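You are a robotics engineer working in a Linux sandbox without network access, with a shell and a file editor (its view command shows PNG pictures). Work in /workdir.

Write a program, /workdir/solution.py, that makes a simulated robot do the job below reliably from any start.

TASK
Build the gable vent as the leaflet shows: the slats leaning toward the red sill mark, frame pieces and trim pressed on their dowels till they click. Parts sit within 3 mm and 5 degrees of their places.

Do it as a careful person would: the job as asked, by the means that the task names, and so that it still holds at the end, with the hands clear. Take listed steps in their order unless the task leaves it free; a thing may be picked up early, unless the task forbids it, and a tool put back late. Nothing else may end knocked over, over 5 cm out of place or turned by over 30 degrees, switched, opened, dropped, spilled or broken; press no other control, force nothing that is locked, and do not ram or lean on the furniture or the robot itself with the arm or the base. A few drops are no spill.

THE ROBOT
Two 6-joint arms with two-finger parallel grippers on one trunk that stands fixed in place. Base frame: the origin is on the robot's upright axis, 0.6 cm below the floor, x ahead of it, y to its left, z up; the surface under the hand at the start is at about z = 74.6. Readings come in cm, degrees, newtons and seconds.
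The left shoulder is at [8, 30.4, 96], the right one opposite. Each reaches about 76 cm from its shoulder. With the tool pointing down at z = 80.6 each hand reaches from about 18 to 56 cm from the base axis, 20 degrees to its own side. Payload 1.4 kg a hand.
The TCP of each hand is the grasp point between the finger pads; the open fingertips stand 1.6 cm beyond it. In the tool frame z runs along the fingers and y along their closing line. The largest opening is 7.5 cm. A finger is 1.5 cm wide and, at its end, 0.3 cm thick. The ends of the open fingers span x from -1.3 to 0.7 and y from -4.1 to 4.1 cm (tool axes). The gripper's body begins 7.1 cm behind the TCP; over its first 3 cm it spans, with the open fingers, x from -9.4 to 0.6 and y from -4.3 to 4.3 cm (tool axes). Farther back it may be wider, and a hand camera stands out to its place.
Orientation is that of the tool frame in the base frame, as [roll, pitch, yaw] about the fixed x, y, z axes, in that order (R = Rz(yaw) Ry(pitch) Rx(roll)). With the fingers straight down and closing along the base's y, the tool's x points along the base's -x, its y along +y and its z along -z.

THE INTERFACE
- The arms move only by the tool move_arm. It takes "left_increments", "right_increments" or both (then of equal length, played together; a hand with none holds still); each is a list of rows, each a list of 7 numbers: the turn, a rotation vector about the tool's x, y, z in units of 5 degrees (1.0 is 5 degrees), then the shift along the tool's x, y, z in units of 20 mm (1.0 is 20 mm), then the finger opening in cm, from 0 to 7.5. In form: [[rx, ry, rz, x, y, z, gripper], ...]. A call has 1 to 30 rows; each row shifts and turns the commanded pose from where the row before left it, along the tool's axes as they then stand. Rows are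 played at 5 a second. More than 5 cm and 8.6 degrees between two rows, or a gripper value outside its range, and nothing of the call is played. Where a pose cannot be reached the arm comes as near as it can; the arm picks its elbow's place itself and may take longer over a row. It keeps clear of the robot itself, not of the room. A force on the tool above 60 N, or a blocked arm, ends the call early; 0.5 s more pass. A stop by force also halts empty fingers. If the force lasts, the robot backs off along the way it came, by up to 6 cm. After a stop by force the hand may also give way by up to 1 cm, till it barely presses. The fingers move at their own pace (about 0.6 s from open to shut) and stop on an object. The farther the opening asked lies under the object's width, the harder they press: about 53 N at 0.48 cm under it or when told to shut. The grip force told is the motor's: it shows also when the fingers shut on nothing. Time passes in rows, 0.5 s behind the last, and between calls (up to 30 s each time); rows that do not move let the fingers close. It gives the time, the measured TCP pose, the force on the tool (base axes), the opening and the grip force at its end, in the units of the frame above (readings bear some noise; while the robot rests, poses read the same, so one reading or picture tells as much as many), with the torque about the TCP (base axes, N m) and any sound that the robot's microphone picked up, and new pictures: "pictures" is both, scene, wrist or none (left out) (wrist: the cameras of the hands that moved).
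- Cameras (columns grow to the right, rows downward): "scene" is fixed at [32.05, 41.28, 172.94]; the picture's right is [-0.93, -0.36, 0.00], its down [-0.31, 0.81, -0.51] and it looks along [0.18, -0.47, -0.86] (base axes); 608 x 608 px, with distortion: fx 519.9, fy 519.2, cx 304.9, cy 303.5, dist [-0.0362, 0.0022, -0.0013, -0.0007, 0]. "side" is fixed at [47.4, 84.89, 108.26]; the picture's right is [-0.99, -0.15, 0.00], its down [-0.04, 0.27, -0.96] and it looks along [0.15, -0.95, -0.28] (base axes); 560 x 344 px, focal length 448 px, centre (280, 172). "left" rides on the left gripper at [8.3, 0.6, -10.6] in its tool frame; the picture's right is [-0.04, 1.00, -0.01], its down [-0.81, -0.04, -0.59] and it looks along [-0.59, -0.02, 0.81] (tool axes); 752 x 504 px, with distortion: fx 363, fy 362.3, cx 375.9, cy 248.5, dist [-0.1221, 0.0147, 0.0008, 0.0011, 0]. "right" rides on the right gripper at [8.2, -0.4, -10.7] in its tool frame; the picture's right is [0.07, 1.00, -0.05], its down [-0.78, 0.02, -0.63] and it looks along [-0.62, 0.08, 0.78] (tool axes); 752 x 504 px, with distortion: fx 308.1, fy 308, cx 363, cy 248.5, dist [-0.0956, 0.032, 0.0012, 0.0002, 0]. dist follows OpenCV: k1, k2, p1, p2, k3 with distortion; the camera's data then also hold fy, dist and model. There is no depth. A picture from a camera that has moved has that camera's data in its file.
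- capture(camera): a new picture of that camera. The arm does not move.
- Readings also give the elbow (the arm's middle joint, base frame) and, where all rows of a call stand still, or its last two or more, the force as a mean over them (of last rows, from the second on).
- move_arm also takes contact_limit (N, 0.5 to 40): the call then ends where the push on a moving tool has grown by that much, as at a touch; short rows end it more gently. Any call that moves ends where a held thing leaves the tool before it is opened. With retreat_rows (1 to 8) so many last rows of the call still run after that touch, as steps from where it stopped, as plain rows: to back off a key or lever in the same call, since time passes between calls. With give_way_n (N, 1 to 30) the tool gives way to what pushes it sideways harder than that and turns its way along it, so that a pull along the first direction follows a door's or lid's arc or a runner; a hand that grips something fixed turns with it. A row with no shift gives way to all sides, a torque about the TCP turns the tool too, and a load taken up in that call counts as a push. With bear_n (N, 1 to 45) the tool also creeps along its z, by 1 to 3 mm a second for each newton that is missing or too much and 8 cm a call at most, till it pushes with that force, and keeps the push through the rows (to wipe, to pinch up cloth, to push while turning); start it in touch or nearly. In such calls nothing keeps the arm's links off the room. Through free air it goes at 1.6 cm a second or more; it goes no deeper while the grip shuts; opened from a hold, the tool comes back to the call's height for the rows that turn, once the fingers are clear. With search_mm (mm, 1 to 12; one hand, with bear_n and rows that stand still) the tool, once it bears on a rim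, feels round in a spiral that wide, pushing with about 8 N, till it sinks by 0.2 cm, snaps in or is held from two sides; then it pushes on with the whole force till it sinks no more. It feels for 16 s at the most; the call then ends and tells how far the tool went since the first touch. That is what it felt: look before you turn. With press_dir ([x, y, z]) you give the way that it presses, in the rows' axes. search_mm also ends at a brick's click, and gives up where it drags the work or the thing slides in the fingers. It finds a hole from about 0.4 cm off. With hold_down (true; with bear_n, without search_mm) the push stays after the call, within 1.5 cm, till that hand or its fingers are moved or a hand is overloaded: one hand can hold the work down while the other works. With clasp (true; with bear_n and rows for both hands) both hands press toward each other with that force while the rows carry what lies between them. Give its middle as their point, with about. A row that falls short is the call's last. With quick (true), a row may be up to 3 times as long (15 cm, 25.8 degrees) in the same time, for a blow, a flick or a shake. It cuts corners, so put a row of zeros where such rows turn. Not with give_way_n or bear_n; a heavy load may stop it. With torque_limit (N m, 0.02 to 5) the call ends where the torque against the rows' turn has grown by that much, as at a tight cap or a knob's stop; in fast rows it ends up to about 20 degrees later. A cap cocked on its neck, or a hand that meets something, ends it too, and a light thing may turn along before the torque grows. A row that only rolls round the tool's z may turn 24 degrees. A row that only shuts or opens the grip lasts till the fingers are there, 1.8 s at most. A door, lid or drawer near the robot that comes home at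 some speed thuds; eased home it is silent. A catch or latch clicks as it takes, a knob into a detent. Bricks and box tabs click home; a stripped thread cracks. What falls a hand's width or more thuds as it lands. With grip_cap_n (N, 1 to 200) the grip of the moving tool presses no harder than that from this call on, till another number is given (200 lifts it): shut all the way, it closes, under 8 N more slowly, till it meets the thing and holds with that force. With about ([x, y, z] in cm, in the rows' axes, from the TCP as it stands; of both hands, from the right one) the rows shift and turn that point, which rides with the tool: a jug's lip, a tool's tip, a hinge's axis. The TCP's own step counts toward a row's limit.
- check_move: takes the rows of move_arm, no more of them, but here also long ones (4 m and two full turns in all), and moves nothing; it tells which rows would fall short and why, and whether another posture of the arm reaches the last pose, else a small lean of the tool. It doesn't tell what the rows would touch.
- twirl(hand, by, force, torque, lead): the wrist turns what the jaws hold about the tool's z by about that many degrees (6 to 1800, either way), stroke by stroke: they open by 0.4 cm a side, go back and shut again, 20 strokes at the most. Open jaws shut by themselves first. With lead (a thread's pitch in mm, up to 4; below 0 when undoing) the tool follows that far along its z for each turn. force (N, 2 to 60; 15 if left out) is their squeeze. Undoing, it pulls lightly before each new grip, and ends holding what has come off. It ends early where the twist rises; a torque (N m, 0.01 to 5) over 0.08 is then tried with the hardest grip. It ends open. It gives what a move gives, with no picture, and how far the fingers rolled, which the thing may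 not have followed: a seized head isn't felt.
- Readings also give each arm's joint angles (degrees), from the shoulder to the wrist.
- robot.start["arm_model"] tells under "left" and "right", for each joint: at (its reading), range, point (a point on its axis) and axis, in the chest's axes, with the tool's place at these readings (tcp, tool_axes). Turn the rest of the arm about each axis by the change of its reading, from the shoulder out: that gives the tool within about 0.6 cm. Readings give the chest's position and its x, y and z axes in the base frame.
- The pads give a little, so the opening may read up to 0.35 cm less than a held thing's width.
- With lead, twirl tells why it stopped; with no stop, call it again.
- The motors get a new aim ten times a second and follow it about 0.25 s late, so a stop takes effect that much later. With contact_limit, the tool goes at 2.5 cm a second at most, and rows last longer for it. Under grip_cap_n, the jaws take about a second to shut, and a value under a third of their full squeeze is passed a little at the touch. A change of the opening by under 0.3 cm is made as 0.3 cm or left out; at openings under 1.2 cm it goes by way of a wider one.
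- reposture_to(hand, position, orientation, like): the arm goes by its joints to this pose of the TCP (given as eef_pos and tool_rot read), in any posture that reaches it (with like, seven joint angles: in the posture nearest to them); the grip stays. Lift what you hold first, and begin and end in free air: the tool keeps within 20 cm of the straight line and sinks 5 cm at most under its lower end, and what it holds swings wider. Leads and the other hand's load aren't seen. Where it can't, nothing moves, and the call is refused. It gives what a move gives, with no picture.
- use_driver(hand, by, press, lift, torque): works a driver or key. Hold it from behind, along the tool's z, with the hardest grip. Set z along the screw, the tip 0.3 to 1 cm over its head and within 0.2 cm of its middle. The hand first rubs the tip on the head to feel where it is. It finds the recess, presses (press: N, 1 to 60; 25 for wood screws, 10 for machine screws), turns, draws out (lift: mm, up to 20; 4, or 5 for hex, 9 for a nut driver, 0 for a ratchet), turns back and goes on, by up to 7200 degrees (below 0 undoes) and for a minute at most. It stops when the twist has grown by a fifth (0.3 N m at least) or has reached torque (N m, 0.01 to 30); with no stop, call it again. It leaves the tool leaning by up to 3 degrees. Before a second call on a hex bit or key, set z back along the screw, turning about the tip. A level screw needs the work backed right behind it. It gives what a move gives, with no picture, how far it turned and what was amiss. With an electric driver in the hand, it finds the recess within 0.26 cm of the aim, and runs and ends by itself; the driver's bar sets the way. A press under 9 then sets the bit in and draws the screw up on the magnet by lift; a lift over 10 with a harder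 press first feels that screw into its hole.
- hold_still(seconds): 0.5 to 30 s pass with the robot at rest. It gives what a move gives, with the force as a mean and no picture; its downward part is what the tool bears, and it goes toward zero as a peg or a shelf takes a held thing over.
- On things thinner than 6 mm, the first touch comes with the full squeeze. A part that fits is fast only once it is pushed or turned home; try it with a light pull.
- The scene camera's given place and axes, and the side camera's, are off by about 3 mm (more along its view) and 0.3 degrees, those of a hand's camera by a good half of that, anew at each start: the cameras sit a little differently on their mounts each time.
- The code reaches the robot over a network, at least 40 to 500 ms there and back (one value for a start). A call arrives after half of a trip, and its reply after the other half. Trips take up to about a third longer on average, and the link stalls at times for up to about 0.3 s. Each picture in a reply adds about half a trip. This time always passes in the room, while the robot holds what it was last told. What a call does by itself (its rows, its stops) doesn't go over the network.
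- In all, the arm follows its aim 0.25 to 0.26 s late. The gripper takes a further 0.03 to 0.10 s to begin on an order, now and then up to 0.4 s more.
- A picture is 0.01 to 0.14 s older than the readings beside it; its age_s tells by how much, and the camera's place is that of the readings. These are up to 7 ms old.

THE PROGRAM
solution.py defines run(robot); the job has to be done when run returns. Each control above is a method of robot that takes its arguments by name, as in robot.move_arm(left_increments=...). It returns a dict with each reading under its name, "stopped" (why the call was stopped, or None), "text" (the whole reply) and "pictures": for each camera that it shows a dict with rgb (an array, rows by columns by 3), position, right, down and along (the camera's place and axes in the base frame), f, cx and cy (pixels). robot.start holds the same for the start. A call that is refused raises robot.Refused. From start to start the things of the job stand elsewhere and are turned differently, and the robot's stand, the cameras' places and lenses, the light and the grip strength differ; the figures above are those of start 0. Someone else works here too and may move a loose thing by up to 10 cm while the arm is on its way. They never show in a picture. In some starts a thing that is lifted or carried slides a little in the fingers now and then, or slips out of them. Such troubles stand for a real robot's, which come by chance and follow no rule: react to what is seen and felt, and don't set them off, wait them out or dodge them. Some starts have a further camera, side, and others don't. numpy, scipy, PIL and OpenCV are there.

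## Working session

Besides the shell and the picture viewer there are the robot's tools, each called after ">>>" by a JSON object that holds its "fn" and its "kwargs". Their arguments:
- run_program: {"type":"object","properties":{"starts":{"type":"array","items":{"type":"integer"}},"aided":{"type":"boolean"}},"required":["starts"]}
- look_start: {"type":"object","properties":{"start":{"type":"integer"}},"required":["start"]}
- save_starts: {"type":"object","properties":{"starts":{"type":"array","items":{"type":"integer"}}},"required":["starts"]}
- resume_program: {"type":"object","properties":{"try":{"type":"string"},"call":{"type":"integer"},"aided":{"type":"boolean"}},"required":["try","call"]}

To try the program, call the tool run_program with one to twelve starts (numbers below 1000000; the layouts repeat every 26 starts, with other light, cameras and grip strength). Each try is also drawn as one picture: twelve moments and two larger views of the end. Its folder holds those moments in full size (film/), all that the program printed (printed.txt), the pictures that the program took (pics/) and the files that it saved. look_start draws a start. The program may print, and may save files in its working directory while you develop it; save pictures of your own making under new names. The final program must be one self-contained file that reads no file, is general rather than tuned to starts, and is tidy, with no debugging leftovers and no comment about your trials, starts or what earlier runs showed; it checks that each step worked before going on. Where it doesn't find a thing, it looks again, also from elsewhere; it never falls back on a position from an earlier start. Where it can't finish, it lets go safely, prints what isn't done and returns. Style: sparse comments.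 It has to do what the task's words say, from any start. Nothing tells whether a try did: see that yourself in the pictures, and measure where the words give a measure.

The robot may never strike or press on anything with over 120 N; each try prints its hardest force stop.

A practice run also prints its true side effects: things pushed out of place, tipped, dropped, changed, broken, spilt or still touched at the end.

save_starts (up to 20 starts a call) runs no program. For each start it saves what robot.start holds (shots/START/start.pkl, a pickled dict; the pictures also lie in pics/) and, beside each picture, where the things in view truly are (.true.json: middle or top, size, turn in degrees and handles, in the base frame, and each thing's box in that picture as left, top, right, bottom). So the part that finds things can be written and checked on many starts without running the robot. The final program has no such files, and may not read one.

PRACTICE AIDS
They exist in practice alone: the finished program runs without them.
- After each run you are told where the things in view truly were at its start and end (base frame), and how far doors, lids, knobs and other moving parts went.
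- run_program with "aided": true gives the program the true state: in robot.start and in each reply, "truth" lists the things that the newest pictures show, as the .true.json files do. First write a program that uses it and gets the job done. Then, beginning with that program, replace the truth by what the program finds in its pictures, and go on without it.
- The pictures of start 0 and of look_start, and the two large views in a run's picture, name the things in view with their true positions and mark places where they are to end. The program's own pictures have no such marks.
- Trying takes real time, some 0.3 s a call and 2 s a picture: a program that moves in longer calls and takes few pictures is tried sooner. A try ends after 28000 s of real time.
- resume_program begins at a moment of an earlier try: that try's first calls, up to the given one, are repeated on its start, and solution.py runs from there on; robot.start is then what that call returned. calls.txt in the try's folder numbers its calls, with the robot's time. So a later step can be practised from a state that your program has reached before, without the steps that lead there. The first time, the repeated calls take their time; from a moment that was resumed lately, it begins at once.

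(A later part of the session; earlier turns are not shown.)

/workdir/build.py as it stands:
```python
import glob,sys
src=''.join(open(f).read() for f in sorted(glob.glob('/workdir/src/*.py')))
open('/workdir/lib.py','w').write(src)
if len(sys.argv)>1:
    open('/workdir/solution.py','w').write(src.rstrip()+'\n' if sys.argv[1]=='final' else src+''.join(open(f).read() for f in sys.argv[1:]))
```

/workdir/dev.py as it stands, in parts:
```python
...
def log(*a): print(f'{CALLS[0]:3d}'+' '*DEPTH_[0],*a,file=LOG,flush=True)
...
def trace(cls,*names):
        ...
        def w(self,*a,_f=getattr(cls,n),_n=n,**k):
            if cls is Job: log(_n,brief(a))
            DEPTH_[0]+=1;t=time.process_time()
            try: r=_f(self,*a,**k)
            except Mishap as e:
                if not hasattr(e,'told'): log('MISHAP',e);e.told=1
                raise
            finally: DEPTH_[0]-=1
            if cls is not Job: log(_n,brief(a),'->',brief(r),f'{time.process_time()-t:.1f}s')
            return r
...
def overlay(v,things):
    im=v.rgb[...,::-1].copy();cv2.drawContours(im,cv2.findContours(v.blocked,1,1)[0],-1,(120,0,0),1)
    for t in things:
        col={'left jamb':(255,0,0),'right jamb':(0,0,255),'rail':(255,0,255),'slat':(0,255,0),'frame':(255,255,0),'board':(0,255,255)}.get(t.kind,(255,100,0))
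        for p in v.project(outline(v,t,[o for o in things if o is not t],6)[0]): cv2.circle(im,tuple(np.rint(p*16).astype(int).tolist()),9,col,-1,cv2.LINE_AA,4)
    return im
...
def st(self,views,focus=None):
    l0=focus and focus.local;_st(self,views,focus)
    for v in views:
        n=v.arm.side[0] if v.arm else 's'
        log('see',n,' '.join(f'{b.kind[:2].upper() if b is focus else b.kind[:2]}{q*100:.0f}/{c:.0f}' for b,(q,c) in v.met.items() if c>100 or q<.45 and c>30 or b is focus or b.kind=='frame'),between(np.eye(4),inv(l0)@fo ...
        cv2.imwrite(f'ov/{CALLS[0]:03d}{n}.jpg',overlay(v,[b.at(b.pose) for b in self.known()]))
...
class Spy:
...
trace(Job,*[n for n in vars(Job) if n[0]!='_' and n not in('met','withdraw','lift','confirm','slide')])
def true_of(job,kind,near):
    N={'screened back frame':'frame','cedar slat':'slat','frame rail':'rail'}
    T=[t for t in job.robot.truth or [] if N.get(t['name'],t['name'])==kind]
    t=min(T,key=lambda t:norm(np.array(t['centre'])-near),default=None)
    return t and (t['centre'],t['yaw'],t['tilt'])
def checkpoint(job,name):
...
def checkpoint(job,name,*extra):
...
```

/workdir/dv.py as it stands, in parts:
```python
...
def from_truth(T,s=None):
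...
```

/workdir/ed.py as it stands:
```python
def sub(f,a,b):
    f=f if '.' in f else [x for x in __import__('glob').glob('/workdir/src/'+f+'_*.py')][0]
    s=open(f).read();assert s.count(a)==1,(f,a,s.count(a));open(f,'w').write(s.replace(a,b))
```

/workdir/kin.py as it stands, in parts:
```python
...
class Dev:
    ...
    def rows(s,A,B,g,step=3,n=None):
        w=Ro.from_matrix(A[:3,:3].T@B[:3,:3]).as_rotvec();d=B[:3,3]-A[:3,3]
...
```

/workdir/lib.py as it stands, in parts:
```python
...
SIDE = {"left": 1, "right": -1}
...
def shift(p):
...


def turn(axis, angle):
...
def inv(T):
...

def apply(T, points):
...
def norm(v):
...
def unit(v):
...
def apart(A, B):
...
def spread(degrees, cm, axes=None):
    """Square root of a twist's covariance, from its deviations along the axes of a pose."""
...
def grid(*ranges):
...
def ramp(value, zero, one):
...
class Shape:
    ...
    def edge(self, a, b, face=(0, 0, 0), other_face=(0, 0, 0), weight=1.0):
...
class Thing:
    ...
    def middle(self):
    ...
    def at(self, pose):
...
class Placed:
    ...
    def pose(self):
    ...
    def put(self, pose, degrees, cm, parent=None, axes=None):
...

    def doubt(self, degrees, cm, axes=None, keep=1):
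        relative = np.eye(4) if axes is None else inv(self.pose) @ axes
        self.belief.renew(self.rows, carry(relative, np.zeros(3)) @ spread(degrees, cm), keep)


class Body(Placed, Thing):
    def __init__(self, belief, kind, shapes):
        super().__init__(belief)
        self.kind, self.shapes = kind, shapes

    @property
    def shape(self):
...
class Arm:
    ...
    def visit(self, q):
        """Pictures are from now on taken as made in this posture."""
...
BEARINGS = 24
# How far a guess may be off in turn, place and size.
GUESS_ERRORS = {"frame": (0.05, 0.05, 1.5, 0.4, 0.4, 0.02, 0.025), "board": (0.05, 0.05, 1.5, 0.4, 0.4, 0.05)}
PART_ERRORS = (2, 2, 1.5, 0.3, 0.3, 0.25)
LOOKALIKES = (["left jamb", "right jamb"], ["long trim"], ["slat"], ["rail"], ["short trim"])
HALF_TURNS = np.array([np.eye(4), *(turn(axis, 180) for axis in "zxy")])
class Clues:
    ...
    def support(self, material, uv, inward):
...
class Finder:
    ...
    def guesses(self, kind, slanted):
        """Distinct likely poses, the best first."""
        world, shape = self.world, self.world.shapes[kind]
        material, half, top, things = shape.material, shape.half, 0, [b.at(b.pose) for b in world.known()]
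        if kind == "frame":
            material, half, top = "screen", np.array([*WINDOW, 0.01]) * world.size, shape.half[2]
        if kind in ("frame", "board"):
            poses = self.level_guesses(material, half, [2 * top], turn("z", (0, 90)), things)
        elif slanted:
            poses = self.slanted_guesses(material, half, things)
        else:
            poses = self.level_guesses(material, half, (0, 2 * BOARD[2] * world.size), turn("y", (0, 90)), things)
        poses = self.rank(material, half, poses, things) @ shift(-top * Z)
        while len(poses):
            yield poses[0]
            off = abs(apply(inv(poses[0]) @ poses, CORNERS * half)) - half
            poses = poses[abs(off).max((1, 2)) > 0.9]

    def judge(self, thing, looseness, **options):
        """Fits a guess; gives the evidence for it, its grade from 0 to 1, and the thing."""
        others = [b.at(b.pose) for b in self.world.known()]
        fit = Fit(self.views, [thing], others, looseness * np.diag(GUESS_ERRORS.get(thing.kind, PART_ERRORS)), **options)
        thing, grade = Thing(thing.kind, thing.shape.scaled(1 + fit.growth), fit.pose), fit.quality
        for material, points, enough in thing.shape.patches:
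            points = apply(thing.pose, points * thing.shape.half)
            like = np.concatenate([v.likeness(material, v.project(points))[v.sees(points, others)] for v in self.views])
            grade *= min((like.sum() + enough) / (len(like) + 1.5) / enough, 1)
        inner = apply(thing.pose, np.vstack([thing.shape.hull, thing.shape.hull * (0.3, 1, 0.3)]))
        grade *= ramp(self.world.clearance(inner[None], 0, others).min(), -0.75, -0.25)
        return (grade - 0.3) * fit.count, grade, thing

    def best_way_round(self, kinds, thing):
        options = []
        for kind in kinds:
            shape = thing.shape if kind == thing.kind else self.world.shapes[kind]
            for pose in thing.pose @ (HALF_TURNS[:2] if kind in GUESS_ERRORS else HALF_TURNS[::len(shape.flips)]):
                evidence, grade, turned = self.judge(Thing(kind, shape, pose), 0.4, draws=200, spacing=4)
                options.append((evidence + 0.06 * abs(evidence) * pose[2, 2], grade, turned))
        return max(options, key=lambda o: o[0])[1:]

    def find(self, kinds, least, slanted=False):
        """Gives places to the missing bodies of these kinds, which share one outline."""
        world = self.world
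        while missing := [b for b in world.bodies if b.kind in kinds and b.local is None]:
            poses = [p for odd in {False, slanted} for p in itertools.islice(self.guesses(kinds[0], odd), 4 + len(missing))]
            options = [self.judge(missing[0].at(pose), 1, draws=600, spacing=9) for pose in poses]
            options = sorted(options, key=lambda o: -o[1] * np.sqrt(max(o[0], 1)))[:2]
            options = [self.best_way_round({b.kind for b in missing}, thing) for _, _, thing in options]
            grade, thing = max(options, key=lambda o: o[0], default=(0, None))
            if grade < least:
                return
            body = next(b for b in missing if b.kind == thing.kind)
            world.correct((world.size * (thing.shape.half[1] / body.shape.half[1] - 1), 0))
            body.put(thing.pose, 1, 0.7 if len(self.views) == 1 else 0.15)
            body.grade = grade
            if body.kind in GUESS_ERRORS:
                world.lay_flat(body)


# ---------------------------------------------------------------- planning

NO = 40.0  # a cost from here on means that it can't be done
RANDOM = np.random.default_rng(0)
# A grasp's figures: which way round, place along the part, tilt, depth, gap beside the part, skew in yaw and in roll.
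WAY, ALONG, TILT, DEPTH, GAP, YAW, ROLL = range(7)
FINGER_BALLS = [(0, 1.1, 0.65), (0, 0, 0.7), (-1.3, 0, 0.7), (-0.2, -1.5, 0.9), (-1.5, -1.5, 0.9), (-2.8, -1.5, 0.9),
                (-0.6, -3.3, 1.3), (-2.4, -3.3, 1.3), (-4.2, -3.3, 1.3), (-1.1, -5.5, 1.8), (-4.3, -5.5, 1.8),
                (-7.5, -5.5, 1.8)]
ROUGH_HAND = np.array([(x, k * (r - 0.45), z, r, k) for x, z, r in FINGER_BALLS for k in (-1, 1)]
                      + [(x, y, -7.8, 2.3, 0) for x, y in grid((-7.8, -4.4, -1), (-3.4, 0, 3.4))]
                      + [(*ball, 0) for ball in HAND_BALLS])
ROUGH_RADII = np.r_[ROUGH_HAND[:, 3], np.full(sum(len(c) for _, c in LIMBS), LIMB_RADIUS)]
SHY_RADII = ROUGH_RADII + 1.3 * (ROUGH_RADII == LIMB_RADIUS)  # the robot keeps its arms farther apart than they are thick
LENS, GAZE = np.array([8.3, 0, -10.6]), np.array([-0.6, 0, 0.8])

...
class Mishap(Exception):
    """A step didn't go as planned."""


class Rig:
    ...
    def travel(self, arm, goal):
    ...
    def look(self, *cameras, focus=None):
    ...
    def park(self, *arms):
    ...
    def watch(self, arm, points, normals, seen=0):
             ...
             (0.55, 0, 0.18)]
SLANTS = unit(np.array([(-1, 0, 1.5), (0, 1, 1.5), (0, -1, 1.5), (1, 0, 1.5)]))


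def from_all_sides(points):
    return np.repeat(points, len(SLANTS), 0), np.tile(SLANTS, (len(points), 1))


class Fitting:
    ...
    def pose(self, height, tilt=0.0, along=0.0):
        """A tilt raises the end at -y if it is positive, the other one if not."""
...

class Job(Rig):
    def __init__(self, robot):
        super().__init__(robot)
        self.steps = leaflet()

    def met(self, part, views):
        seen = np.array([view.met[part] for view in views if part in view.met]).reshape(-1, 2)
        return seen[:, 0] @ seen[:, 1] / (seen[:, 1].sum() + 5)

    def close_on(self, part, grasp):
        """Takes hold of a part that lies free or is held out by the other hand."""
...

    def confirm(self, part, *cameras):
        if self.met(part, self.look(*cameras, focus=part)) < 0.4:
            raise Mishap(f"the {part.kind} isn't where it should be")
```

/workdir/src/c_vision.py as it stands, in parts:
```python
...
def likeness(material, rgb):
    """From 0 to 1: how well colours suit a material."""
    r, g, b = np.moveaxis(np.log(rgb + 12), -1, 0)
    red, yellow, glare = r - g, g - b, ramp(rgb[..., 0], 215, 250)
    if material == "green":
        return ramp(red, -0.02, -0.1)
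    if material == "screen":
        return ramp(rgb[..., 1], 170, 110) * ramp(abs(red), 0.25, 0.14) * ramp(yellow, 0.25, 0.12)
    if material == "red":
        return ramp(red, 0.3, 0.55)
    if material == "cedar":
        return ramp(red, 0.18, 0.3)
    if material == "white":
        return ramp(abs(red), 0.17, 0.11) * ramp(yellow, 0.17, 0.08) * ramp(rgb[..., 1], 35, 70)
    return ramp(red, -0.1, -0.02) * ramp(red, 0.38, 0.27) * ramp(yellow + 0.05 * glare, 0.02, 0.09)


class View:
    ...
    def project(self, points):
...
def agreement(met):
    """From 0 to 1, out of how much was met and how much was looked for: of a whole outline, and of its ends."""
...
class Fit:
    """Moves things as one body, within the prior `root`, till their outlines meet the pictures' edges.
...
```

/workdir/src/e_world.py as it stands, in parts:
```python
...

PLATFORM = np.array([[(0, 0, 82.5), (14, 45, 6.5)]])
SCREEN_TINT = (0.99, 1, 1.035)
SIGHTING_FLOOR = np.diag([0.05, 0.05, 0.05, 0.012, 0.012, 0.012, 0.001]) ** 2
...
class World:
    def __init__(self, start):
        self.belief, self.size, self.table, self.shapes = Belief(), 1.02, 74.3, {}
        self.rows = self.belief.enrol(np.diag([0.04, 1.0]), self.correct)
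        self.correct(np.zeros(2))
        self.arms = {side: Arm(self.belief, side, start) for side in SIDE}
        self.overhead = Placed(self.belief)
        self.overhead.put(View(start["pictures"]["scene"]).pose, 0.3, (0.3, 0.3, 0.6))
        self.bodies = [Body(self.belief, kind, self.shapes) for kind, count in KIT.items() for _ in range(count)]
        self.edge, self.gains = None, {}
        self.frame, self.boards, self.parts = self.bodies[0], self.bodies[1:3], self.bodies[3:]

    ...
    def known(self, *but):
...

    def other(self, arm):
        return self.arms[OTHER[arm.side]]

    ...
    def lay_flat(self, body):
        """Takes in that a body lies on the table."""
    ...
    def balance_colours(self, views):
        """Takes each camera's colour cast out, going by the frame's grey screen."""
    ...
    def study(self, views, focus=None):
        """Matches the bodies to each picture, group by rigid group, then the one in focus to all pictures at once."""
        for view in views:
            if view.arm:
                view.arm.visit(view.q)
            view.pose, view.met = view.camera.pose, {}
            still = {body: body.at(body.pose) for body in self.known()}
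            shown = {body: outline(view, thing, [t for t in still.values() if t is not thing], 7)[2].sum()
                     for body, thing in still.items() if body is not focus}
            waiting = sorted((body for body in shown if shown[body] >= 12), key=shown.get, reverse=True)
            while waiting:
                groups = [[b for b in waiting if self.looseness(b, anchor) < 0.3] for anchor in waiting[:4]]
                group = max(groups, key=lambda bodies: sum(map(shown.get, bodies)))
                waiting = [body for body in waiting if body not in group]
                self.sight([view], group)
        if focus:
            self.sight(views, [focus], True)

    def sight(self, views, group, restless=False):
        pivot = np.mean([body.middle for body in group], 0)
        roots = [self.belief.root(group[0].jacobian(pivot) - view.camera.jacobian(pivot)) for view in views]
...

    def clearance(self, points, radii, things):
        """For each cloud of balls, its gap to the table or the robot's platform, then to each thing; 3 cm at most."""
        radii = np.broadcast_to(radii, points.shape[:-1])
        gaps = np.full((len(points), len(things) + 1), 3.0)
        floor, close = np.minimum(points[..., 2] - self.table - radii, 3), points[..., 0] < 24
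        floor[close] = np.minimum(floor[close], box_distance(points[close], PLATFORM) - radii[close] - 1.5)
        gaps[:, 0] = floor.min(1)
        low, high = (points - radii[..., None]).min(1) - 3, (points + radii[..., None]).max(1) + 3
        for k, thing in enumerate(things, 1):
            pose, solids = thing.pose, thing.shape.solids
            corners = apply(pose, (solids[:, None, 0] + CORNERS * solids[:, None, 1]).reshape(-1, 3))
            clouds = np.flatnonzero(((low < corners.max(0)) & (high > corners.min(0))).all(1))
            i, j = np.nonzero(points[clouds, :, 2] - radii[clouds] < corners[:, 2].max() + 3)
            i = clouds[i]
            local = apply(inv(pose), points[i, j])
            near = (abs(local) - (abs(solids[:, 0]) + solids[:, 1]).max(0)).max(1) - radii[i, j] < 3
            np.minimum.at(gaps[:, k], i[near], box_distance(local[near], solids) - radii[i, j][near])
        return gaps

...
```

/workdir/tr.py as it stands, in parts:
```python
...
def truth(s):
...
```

```bash
cd /workdir && rm /tmp/w*.pkl; python3 - <<'E'
from ed import sub
sub('c','''    if material == "green":''','''    if material == "any":
        return np.ones_like(red)
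    if material == "green":''')
sub('f','''0.4, 0.4, 0.02, 0.025), "board": (0.05, 0.05, 1.5, 0.4, 0.4, 0.05)}
PART_ERRORS = (2, 2, 1.5, 0.3, 0.3, 0.25)
''','''XX''')
sub('f','''# How far a guess may be off in turn, place and size.
GUESS_ERRORS = {"frame": (0.05, 0.05, 1.5, XX''','''FLAT = ("frame", "board")
''')
sub('f','''        others = [b.at(b.pose) for b in self.world.known()]
        fit = Fit(self.views, [thing], others, looseness * np.diag(GUESS_ERRORS.get(thing.kind, PART_ERRORS)), **options)
''','''        world, others = self.world, [b.at(b.pose) for b in self.world.known()]
        size_error = 0.6 * norm(world.belief.root(world.rows[:1])[0])
        errors = (0.05, 0.05, 1.5, 0.4, 0.4, 0.03, size_error) if thing.kind in FLAT else (2, 2, 1.5, 0.3, 0.3, 0.25)
        fit = Fit(self.views, [thing], others, looseness * np.diag(errors), **options)
''')
sub('f','''ramp(self.world.clearance(inner''','''ramp(world.clearance(inner''')
sub('f','''if kind in GUESS_ERRORS else''','''if kind in FLAT else''')
sub('f','''if body.kind in GUESS_ERRORS:''','''if body.kind in FLAT:''')
sub('f','''        if kind in ("frame", "board"):''','''        if kind in FLAT:''')
sub('f','''0.4, draws=200, spacing=4)''','''0.6, draws=400, spacing=4)''')
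sub('f','''0.06 * abs(evidence)''','''0.08 * abs(evidence)''')
sub('f','''            body.put(thing.pose, 1, 0.7 if len(self.views) == 1 else 0.15)
''','''            body.put(max(thing.pose @ body.shape.flips, key=lambda T: T[2, 2]), 1, 0.7 if len(self.views) == 1 else 0.15)
''')
sub('f','''                world.lay_flat(body)
''','''                world.lay_flat(body)

    def table_edge(self):
        """The table's near edge: its inward normal and its distance from the robot."""
        angle, distance = grid(np.radians(np.arange(-25, 25, 0.3)), np.arange(12, 42, 0.3)).T
        lines = np.c_[np.cos(angle), np.sin(angle), distance]
        inland = np.min([lines @ (*b.middle[:2], -1) for b in self.world.known(*self.world.parts)], 0)
        lines = lines[inland >= min(10, inland.max())]
        normals = lines[:, None] * (1, 1, 0)
        points = normals * lines[:, None, 2:] + np.cross(Z, normals) * np.arange(-60, 61, 4)[:, None] + self.world.table * Z
        met, total = 0, 15
        for clues in self.clues:
            uv = clues.view.project(points)
            free = clues.view.free(uv)
            met = met + (clues.support("any", uv, np.gradient(uv, axis=1)[..., ::-1] * (-1, 1)) * free).sum(1)
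            total = total + free.sum(1)
        return lines[np.argmax(met / total)]
''')
sub('e','''        if focus:
            self.sight(views, [focus], True)
''','''        if focus:
            self.sight(views, [focus], True)
        for arm in self.arms.values():
            arm.visit(arm.q)
''')
sub('e','''    def clearance(''','''    def trace(self, views, body, starts, degrees, cm, axes=None):
        """Seeks a body and what rides on it from each of several starting poses, and tells whether it was found."""
        group = self.stack(body)
        others, root = [b.at(b.pose) for b in self.known(*group)], spread(degrees, cm, axes)
        fits = [Fit(views, [b.at(pose @ inv(body.pose) @ b.pose) for b in group], others, root, spacing=9) for pose in starts]
        best = max(fits, key=lambda fit: fit.quality * fit.count / (fit.count + 15))
        if best.quality > 0.52:
            body.put(best.pose, np.divide(degrees, 5), np.divide(cm, 5), body.parent, axes)
        return best.quality > 0.52

    def clearance(''')
sub('e','''    def other(self, arm):''','''    def stack(self, body):
        return [body, *(b for b in self.known() if b.parent is body)]

    def other(self, arm):''')
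sub('e','''        """For each cloud of balls, its gap to the table or the robot's platform, then to each thing; 3 cm at most."""''','''        """For each cloud of balls, its gap to the bounds of the work space, then to each thing; 3 cm at most."""''')
sub('e','''        floor, close = np.minimum(points[..., 2] - self.table - radii, 3), points[..., 0] < 24
''','''        floor = np.minimum(np.minimum(points[..., 2] - self.table, FARTHEST - points[..., 0]) - radii, 3)
        close = points[..., 0] < 24
''')
sub('e','''PLATFORM = np.array([[(0, 0, 82.5), (14, 45, 6.5)]])
''','''PLATFORM, FARTHEST = np.array([[(0, 0, 82.5), (14, 45, 6.5)]]), 79
''')
sub('e','1.02, 74.3, {}','1.02, 74.5, {}')
sub('f','''        grade *= ramp(world.clearance(inner[None], 0, others).min(), -0.75, -0.25)
''','''        overlap = -world.clearance(inner[None], 0, others)[0, 1:].min(initial=inner[:, 2].min() - world.table)
        grade *= ramp(overlap, 0.75, 0.25)
''')
sub('d','''    def doubt(self''','''    def forget(self):
        self.parent = self.local = None

    def doubt(self''')
E
cat > src/i_survey.py <<'E'
# ---------------------------------------------------------------- keeping track of the things

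SLANTS = unit(np.array([(-1, 0, 1.5), (0, 1, 1.5), (0, -1, 1.5), (1, 0, 1.5)]))
SEEN = 0.46


def evidence(bodies, views):
    return sum((view.met.get(body, 0) for view in views for body in bodies), np.zeros((2, 2)))


def gone(bodies, views):
    met = evidence(bodies, views)
    return met[0, 1] > 25 and agreement(met) < SEEN


class Surveyor(Rig):
    def tour(self, points, count):
        """Pictures of points from all sides, so many by each free hand."""
        normals, points = np.tile(SLANTS, (len(points), 1)), np.repeat(points, len(SLANTS), 0)
        views, seen, free = [], np.zeros(len(points)), [arm for arm in self.arms.values() if not arm.held]
        for arm in free:
            own = points[:, 1] * SIDE[arm.side] > (points[:, 1] * SIDE[arm.side]).max() - 130 / len(free)
            for _ in range(count):
                seen[own] = self.watch(arm, points[own], normals[own], seen[own])
                views += self.look(arm.side)
            self.park(arm)
        return views

    def find_frame(self):
        world = self.world
        for attempt in range(6):
            for view in self.tour(self.table_points(), 1) if attempt > 3 else self.look("scene"):
                Finder(world, [view]).find(["frame"], 0.42)
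            if world.frame.local is not None:
                return
            for arm in self.arms.values():
                self.travel(arm, arm.rest + (RANDOM.uniform(-35, 35), 0, 0, 0, 0, 0))
        raise Mishap("the frame is nowhere to be seen")

    def table_points(self):
        return grid(range(26, 75, 8), range(-56, 57, 8), [self.world.table + 2])

    def survey(self, near=None):
        """Looks round a place, and over the whole table if that isn't enough, for all that has no place or has left it."""
        world, views = self.world, []
        self.park()
        if world.frame.local is None:
            self.find_frame()
            views += self.look("scene") + self.tour(apply(world.frame.pose, world.frame.shape.dowels * 1.3), 1)
            world.balance_colours(views)
        else:
            views += self.look("scene")
        if near is not None:
            views += self.tour(near * (1, 1, 0) + grid((-10, 0, 10), (-10, 0, 10), [world.table + 2]), 2)
            self.take_stock(views)
        if near is None or any(body.local is None for body in (world.frame, *world.parts)):
            self.take_stock(views + self.tour(self.table_points(), 4))

    def take_stock(self, views):
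        world, frame = self.world, self.world.frame
        world.balance_colours(views)
        if frame.local is not None and len(world.stack(frame)) > 1 and gone(world.stack(frame), views):
            moves = grid(*[range(-12, 13, 4)] * 2, range(-30, 31, 15))
            starts = shift(moves * (1, 1, 0)) @ frame.pose @ turn("z", moves[:, 2])
            if not world.trace(views[:1], frame, starts, (0.1, 0.1, 5), (1.5, 1.5, 0.1)):
                raise Mishap("the vent isn't where it was")
            world.study(views)
        for body in world.known():
            if not body.fixed and not isinstance(body.parent, Arm) and len(world.stack(body)) == 1 and gone([body], views):
                body.forget()
        finder = Finder(world, views)
        for least, slanted in ((0.56, False), (0.47, True)):
            finder.find(["frame"], 0.45)
            finder.find(["board"], 0.25)
            for kinds in LOOKALIKES:
                finder.find(kinds, least, slanted)
            world.study(views)
        if frame.local is None:
            raise Mishap("the frame is nowhere to be seen")
        if world.edge is None:
            world.edge = finder.table_edge()

    def confirm(self, body, *cameras):
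        views = self.look(*cameras, focus=body)
        if isinstance(body.parent, Arm) and agreement(evidence([body], views)) < SEEN + 0.08:
            hand, slips = body.parent.pose, grid((-3, -1.5, 0, 1.5, 3), range(-45, 46, 15), (0, 1.2))
            starts = hand @ shift(slips * Z) @ turn("y", slips[:, 1]) @ body.local @ shift(slips[:, :1] * Y)
            if self.world.trace(views, body, starts, (1.5, 6, 1.5), (0.6, 0.15, 0.6), hand):
                views = self.look(*cameras, focus=body)
        if agreement(evidence([body], views)) < SEEN:
            raise Mishap(f"the {body.kind} isn't where it should be", body.middle)
        return views


E
python3 - <<'E'
from ed import sub
sub('d','''        self.kind, self.shapes = kind, shapes
''','''        self.kind, self.shapes, self.fixed = kind, shapes, False
''')
sub('h','''    """A step didn't go as planned."""
''','''    """A step didn't go as planned; `place` is where to look."""

    def __init__(self, what, place=None):
        super().__init__(what)
        self.place = place
''')
sub('j','''SLANTS = unit(np.array([(-1, 0, 1.5), (0, 1, 1.5), (0, -1, 1.5), (1, 0, 1.5)]))


def from_all_sides(points):
    return np.repeat(points, len(SLANTS), 0), np.tile(SLANTS, (len(points), 1))
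''','')
sub('j','class Job(Rig):','class Job(Surveyor):')
sub('j','''    def met(self, part, views):
        seen = np.array([view.met[part] for view in views if part in view.met]).reshape(-1, 2)
        return seen[:, 0] @ seen[:, 1] / (seen[:, 1].sum() + 5)

''','')
sub('j','''
    def confirm(self, part, *cameras):
        if self.met(part, self.look(*cameras, focus=part)) < 0.4:
            raise Mishap(f"the {part.kind} isn't where it should be")
''','')
sub('dev.py','''for b,(q,c) in v.met.items() if''','''for b,(q,c) in ((b,(agreement(m),m[0,1])) for b,m in v.met.items()) if''')
sub('dev.py','''            if cls is Job: log''','''            if cls is not Planner: log''')
sub('dev.py','''            if cls is not Job: log''','''            if cls is Planner: log''')
sub('dev.py','''def true_of''','''trace(Surveyor,'survey','take_stock')
def report(w):
    import sys;sys.path.insert(0,'/workdir');import dv,tr
    T,sz=dv.from_truth(tr.truth(int(os.getcwd().split('start')[-1])));o='';ft=[x for x in T if x.kind=='frame'][0];off=w.frame.middle-ft.middle
    for b in w.bodies:
        if b.local is None: o+=f' [{b.kind} NONE]';continue
        x=min((x for x in T if x.kind==b.kind),key=lambda x:norm(x.middle-b.middle),default=b)
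        d=norm(x.middle+off-b.middle);a=min(apart(b.pose@f,x.pose)[1] for f in b.shape.flips)
        o+=f' {b.kind[:2]}{b.grade*100:.0f}'+(f'({d:.1f},{a:.0f}/{getattr(x,"tilt",0):.0f})' if d>.7 or abs(a-getattr(x,"tilt",0))>4 else '')
    return f'sz{w.size-sz:+.3f} off{off} edge{w.edge}'+o
def true_of''')
E
cat > t_s.py <<'E'
@guarded
def run(robot):
    job=Job(Spy(robot));job.survey();w=job.world;log(report(w),f'{time.time()-T0:.0f}s {time.process_time():.0f}cpu');checkpoint(job,'surveyed')
    v=job.look('scene')[0];im=overlay(v,[b.at(b.pose) for b in w.known()]);n=w.edge*(1,1,0)
    for p in v.project(n*w.edge[2]+np.cross(Z,n)*np.arange(-60,61,4)[:,None]+w.table*Z): cv2.circle(im,p.astype(int).tolist(),2,(0,0,255),-1)
    cv2.imwrite('scene.jpg',im)
    import resource;log('MB',resource.getrusage(0).ru_maxrss//1024)
E
python3 build.py dev.py t_s.py
```

```text
(no output)
```

>>> {"fn": "run_program", "kwargs": {"starts": [12,14,21,25], "aided": true}}

```text
start 12: the program ran to its end; ended at 115 s after 42 calls; force stops 0; side effects: none; picture: runs/022_start12/film.png
truly, at the start (base frame, cm): screened back frame middle [57.0, 0.3, 74.5], turned -81.0 degrees; cedar slat middle [29.7, -25.8, 76.9], turned 90.0 degrees; cedar slat middle [33.3, -25.8, 76.9], turned 90.0 degrees; cedar slat middle [37.0, -25.8, 76.9], turned 90.0 degrees; cedar slat middle [40.7, -25.9, 76.9], turned 90.0 degrees; cedar slat middle [44.3, -25.9, 76.9], turned 90.0 degrees; left jamb middle [51.2, 25.2, 77.2], turned 87.0 degrees; right jamb middle [44.5, 19.6, 77.2], turned 93.0 degrees; frame rail middle [60.4, -23.2, 75.1], turned 14.0 degrees; frame rail middle [56.6, -16.3, 74.9], turned -179.0 degrees; long trim middle [46.9, 40.4, 75.0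], turned 93.0 degrees; long trim middle [46.5, 31.6, 75.0], turned -85.0 degrees; short trim middle [34.7, -42.8, 75.0], turned -154.0 degrees; short trim middle [47.5, -41.1, 75.0], turned 42.0 degrees; slat board middle [42.9, -30.5, 75.8], turned -91.0 degrees; jamb board middle [51.9, 28.8, 75.8], turned -93.0 degrees
truly, at the end (base frame, cm): screened back frame middle [57.0, 0.3, 74.5], turned -81.0 degrees; cedar slat middle [29.7, -25.8, 76.9], turned 90.0 degrees; cedar slat middle [33.3, -25.8, 76.9], turned 90.0 degrees; cedar slat middle [37.0, -25.8, 76.9], turned 90.0 degrees; cedar slat middle [40.7, -25.9, 76.9], turned 90.0 degrees; cedar slat middle [44.3, -25.9, 76.9], turned 90.0 degrees; left jamb middle [51.2, 25.2, 77.2], turned 87.0 degrees; right jamb middle [44.5, 19.6, 77.2], turned 93.0 degrees; frame rail middle [60.4, -23.2, 75.1], turned 14.0 degrees; frame rail middle [56.6, -16.3, 74.9], turned -179.0 degrees; long trim middle [46.9, 40.4, 75.0], turned 93.0 degrees; long trim middle [46.5, 31.6, 75.0], turned -85.0 degrees; short trim middle [34.7, -42.8, 75.0], turned -154.0 degrees; short trim middle [47.5, -41.1, 75.0], turned 42.0 degrees; slat board middle [42.9, -30.5, 75.8], turned -91.0 degrees

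start 14: the program ran to its end; ended at 108 s after 42 calls; force stops 0; side effects: none; picture: runs/022_start14/film.png
truly, at the start (base frame, cm): screened back frame middle [60.4, -1.7, 75.9], turned -77.0 degrees; cedar slat middle [37.1, -25.0, 78.2], turned 79.0 degrees; cedar slat middle [40.6, -25.7, 78.2], turned 79.0 degrees; cedar slat middle [44.0, -26.4, 78.2], turned 79.0 degrees; cedar slat middle [47.5, -27.1, 78.2], turned 79.0 degrees; cedar slat middle [50.7, -29.0, 78.2], turned 79.0 degrees; left jamb middle [45.6, 24.5, 78.5], turned -76.0 degrees; right jamb middle [47.5, 18.4, 78.5], turned 102.0 degrees; frame rail middle [55.9, -31.2, 78.5], turned 81.0 degrees; frame rail middle [63.3, -22.8, 76.6], turned -18.0 degrees; long trim middle [44.6, 37.1, 76.4], turned 98.0 degrees; long trim middle [46.1, 31.1, 76.4], turned 100.0 degrees; short trim middle [39.5, -40.1, 76.4], turned 134.0 degrees; short trim middle [60.7, -43.7, 76.4], turned 140.0 degrees; slat board middle [48.8, -31.9, 77.2], turned -101.0 degrees; jamb board middle [46.5, 27.1, 77.2], turned -82.0 degrees
truly, at the end (base frame, cm): screened back frame middle [60.4, -1.7, 75.9], turned -77.0 degrees; cedar slat middle [37.1, -25.0, 78.2], turned 79.0 degrees; cedar slat middle [40.6, -25.7, 78.2], turned 79.0 degrees; cedar slat middle [44.0, -26.4, 78.2], turned 79.0 degrees; cedar slat middle [47.5, -27.1, 78.2], turned 79.0 degrees; cedar slat middle [50.7, -29.0, 78.2], turned 79.0 degrees; left jamb middle [45.6, 24.5, 78.5], turned -76.0 degrees; right jamb middle [47.5, 18.4, 78.5], turned 102.0 degrees; frame rail middle [55.9, -31.2, 78.5], turned 81.0 degrees; frame rail middle [63.3, -22.8, 76.6], turned -18.0 degrees; long trim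 middle [44.6, 37.1, 76.4], turned 98.0 degrees; long trim middle [46.1, 31.1, 76.4], turned 100.0 degrees; short trim middle [39.5, -40.1, 76.4], turned 134.0 degrees; short trim middle [60.7, -43.7, 76.4], turned 140.0 degrees; jamb board middle [46.5, 27.1, 77.2], turned -82.0 degrees; slat board middle [48.8, -31.9, 77.2], turned -101.0 degrees

start 21: the program ran to its end; ended at 112 s after 42 calls; force stops 0; side effects: none; picture: runs/022_start21/film.png
truly, at the start (base frame, cm): screened back frame middle [56.5, 0.4, 75.4], turned -90.0 degrees; cedar slat middle [35.2, -25.3, 77.8], turned 92.0 degrees; cedar slat middle [38.9, -25.2, 77.8], turned 92.0 degrees; cedar slat middle [42.5, -25.1, 77.8], turned 92.0 degrees; cedar slat middle [46.2, -25.0, 77.8], turned 92.0 degrees; cedar slat middle [49.8, -24.9, 77.8], turned 92.0 degrees; left jamb middle [48.6, 27.5, 78.1], turned 115.0 degrees; right jamb middle [48.9, 19.4, 78.0], turned 113.0 degrees; frame rail middle [55.4, -25.1, 78.1], turned 97.0 degrees; frame rail middle [65.5, -19.8, 76.0], turned -7.0 degrees; long trim middle [45.1, 43.2, 75.9], turned 97.0 degrees; long trim middle [45.9, 35.3, 75.9], turned 102.0 degrees; short trim middle [38.1, -40.5, 75.9], turned 22.0 degrees; short trim middle [62.6, -41.4, 75.9], turned -164.0 degrees; jamb board middle [46.8, 32.9, 76.7], turned -83.0 degrees; slat board middle [48.6, -29.5, 76.7], turned -88.0 degrees
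truly, at the end (base frame, cm): screened back frame middle [56.5, 0.4, 75.4], turned -90.0 degrees; cedar slat middle [35.2, -25.3, 77.8], turned 92.0 degrees; cedar slat middle [38.9, -25.2, 77.8], turned 92.0 degrees; cedar slat middle [42.5, -25.1, 77.8], turned 92.0 degrees; cedar slat middle [46.2, -25.0, 77.8], turned 92.0 degrees; cedar slat middle [49.8, -24.9, 77.8], turned 92.0 degrees; left jamb middle [48.6, 27.5, 78.1], turned 115.0 degrees; right jamb middle [48.9, 19.4, 78.0], turned 113.0 degrees; frame rail middle [55.4, -25.1, 78.1], turned 97.0 degrees; frame rail middle [65.5, -19.8, 76.0], turned -7.0 degrees; long trim middle [45.1, 43.2, 75.9], turned 97.0 degrees; long trim middle [45.9, 35.3, 75.9], turned 102.0 degrees; short trim middle [38.1, -40.5, 75.9], turned 22.0 degrees; short trim middle [62.6, -41.4, 75.9], turned -164.0 degrees; jamb board middle [46.8, 32.9, 76.7], turned -83.0 degrees

start 25: the program ran to its end; ended at 115 s after 42 calls; force stops 0; side effects: none; picture: runs/022_start25/film.png
truly, at the start (base frame, cm): screened back frame middle [52.2, -3.2, 74.7], turned -99.0 degrees; cedar slat middle [22.6, -31.4, 77.0], turned 90.0 degrees; cedar slat middle [26.3, -31.4, 77.0], turned 90.0 degrees; cedar slat middle [29.9, -31.3, 77.0], turned 90.0 degrees; cedar slat middle [33.6, -31.3, 77.0], turned 90.0 degrees; cedar slat middle [37.2, -31.3, 77.0], turned 90.0 degrees; left jamb middle [41.0, 25.0, 77.4], turned 97.0 degrees; right jamb middle [43.5, 13.7, 77.1], turned -78.0 degrees; frame rail middle [41.5, -33.1, 77.4], turned 78.0 degrees; frame rail middle [53.9, -25.2, 75.2], turned 33.0 degrees; long trim middle [39.9, 39.9, 75.2], turned 94.0 degrees; long trim middle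 [39.6, 31.9, 75.2], turned 93.0 degrees; short trim middle [29.0, -48.5, 75.2], turned -41.0 degrees; short trim middle [54.3, -45.9, 74.9], turned 46.0 degrees; slat board middle [35.9, -35.9, 76.0], turned -90.0 degrees; jamb board middle [39.5, 29.5, 76.0], turned -95.0 degrees
truly, at the end (base frame, cm): screened back frame middle [52.2, -3.2, 74.7], turned -99.0 degrees; cedar slat middle [22.6, -31.4, 77.0], turned 90.0 degrees; cedar slat middle [26.3, -31.4, 77.0], turned 90.0 degrees; cedar slat middle [29.9, -31.3, 77.0], turned 90.0 degrees; cedar slat middle [33.6, -31.3, 77.0], turned 90.0 degrees; cedar slat middle [37.2, -31.3, 77.0], turned 90.0 degrees; left jamb middle [41.0, 25.0, 77.4], turned 97.0 degrees; right jamb middle [43.5, 13.7, 77.1], turned -78.0 degrees; frame rail middle [41.5, -33.1, 77.4], turned 78.0 degrees; frame rail middle [53.9, -25.2, 75.2], turned 33.0 degrees; long trim middle [39.9, 39.9, 75.2], turned 94.0 degrees; long trim middle [39.6, 31.9, 75.2], turned 93.0 degrees; short trim middle [29.0, -48.5, 75.2], turned -41.0 degrees; short trim middle [54.3, -45.9, 74.9], turned 46.0 degrees; slat board middle [35.9, -35.9, 76.0], turned -90.0 degrees; jamb board middle [39.5, 29.5, 76.0], turned -95.0 degrees
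```

```bash
cd /workdir && for s in 12 14 21 25; do ./lg $s | tail -n +3; done; sed -i 's/cut -c1-180/cut -c1-260/' lg
```

```text
 40  take_stock 
 40 sz+0.002 off[ 0.15  0.27 -0.06] edge[ 1.   -0.01 24.3 ] fr77 bo37 bo35 le62 ri62 ra59 ra62(0.6,74/106) sl68 sl69 sl67 sl66 sl66 lo69 lo64 sh63 sh80 146s 51cpu
 40 CHECKPOINT surveyed
 42 MB 752
 40  take_stock 
 40 sz-0.002 off[ 0.03 -0.11 -0.28] edge[ 1.    0.07 25.5 ] fr77 bo51 bo39 le56 ri63 ra70 ra74 sl67 sl66 sl62 sl57 sl66 lo72 lo64 sh64 sh73 178s 86cpu
 40 CHECKPOINT surveyed
 42 MB 797
 40  take_stock 
 40 sz-0.001 off[ 0.11  0.06 -0.17] edge[ 1.    0.06 27.3 ] fr80 bo45 bo38 le77 ri73 ra61 ra82 sl74 sl77 sl75 sl72 sl66 lo74 lo67 sh63 sh67 182s 85cpu
 40 CHECKPOINT surveyed
 42 MB 865
 40  take_stock 
 40 sz-0.002 off[ 0.21 -0.03  0.19] edge[ 1.   -0.06 18.3 ] fr68 bo42 bo38 le66 ri65 ra62 ra57 sl66 sl67 sl70 sl63 sl78 lo78 lo73 sh59 sh62 140s 46cpu
 40 CHECKPOINT surveyed
 42 MB 553
```

```bash
cd /workdir && python3 mont.py 4 0.8 runs/022_start{12,14,21,25}/scene.jpg && cp v/m.png v/a.png && python3 mont.py 4 .6 runs/022_start21/ov/0{0,1,2,3}*[lr].jpg; ls runs/022_start21/ov; grep see runs/022_start21/log.txt | head -14
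```

```text
004s.jpg
006s.jpg
009l.jpg
013r.jpg
017l.jpg
020l.jpg
023l.jpg
026l.jpg
030r.jpg
033r.jpg
036r.jpg
039r.jpg
040l.jpg
040r.jpg
040s.jpg
042s.jpg
  4  see s  
  6  see s fr80/158 
  9  see l fr74/340 
 13  see r fr72/360 
 17  see l fr76/279 
 20  see l fr64/194 
 23  see l fr70/238 
 26  see l fr68/90 
 30  see r fr80/124 
 33  see r fr84/70 
 36  see r fr81/198 
 39  see r fr72/72 
 40   see s fr80/157 bo60/119 bo37/75 lo42/63 
 40   see l fr74/341 
```

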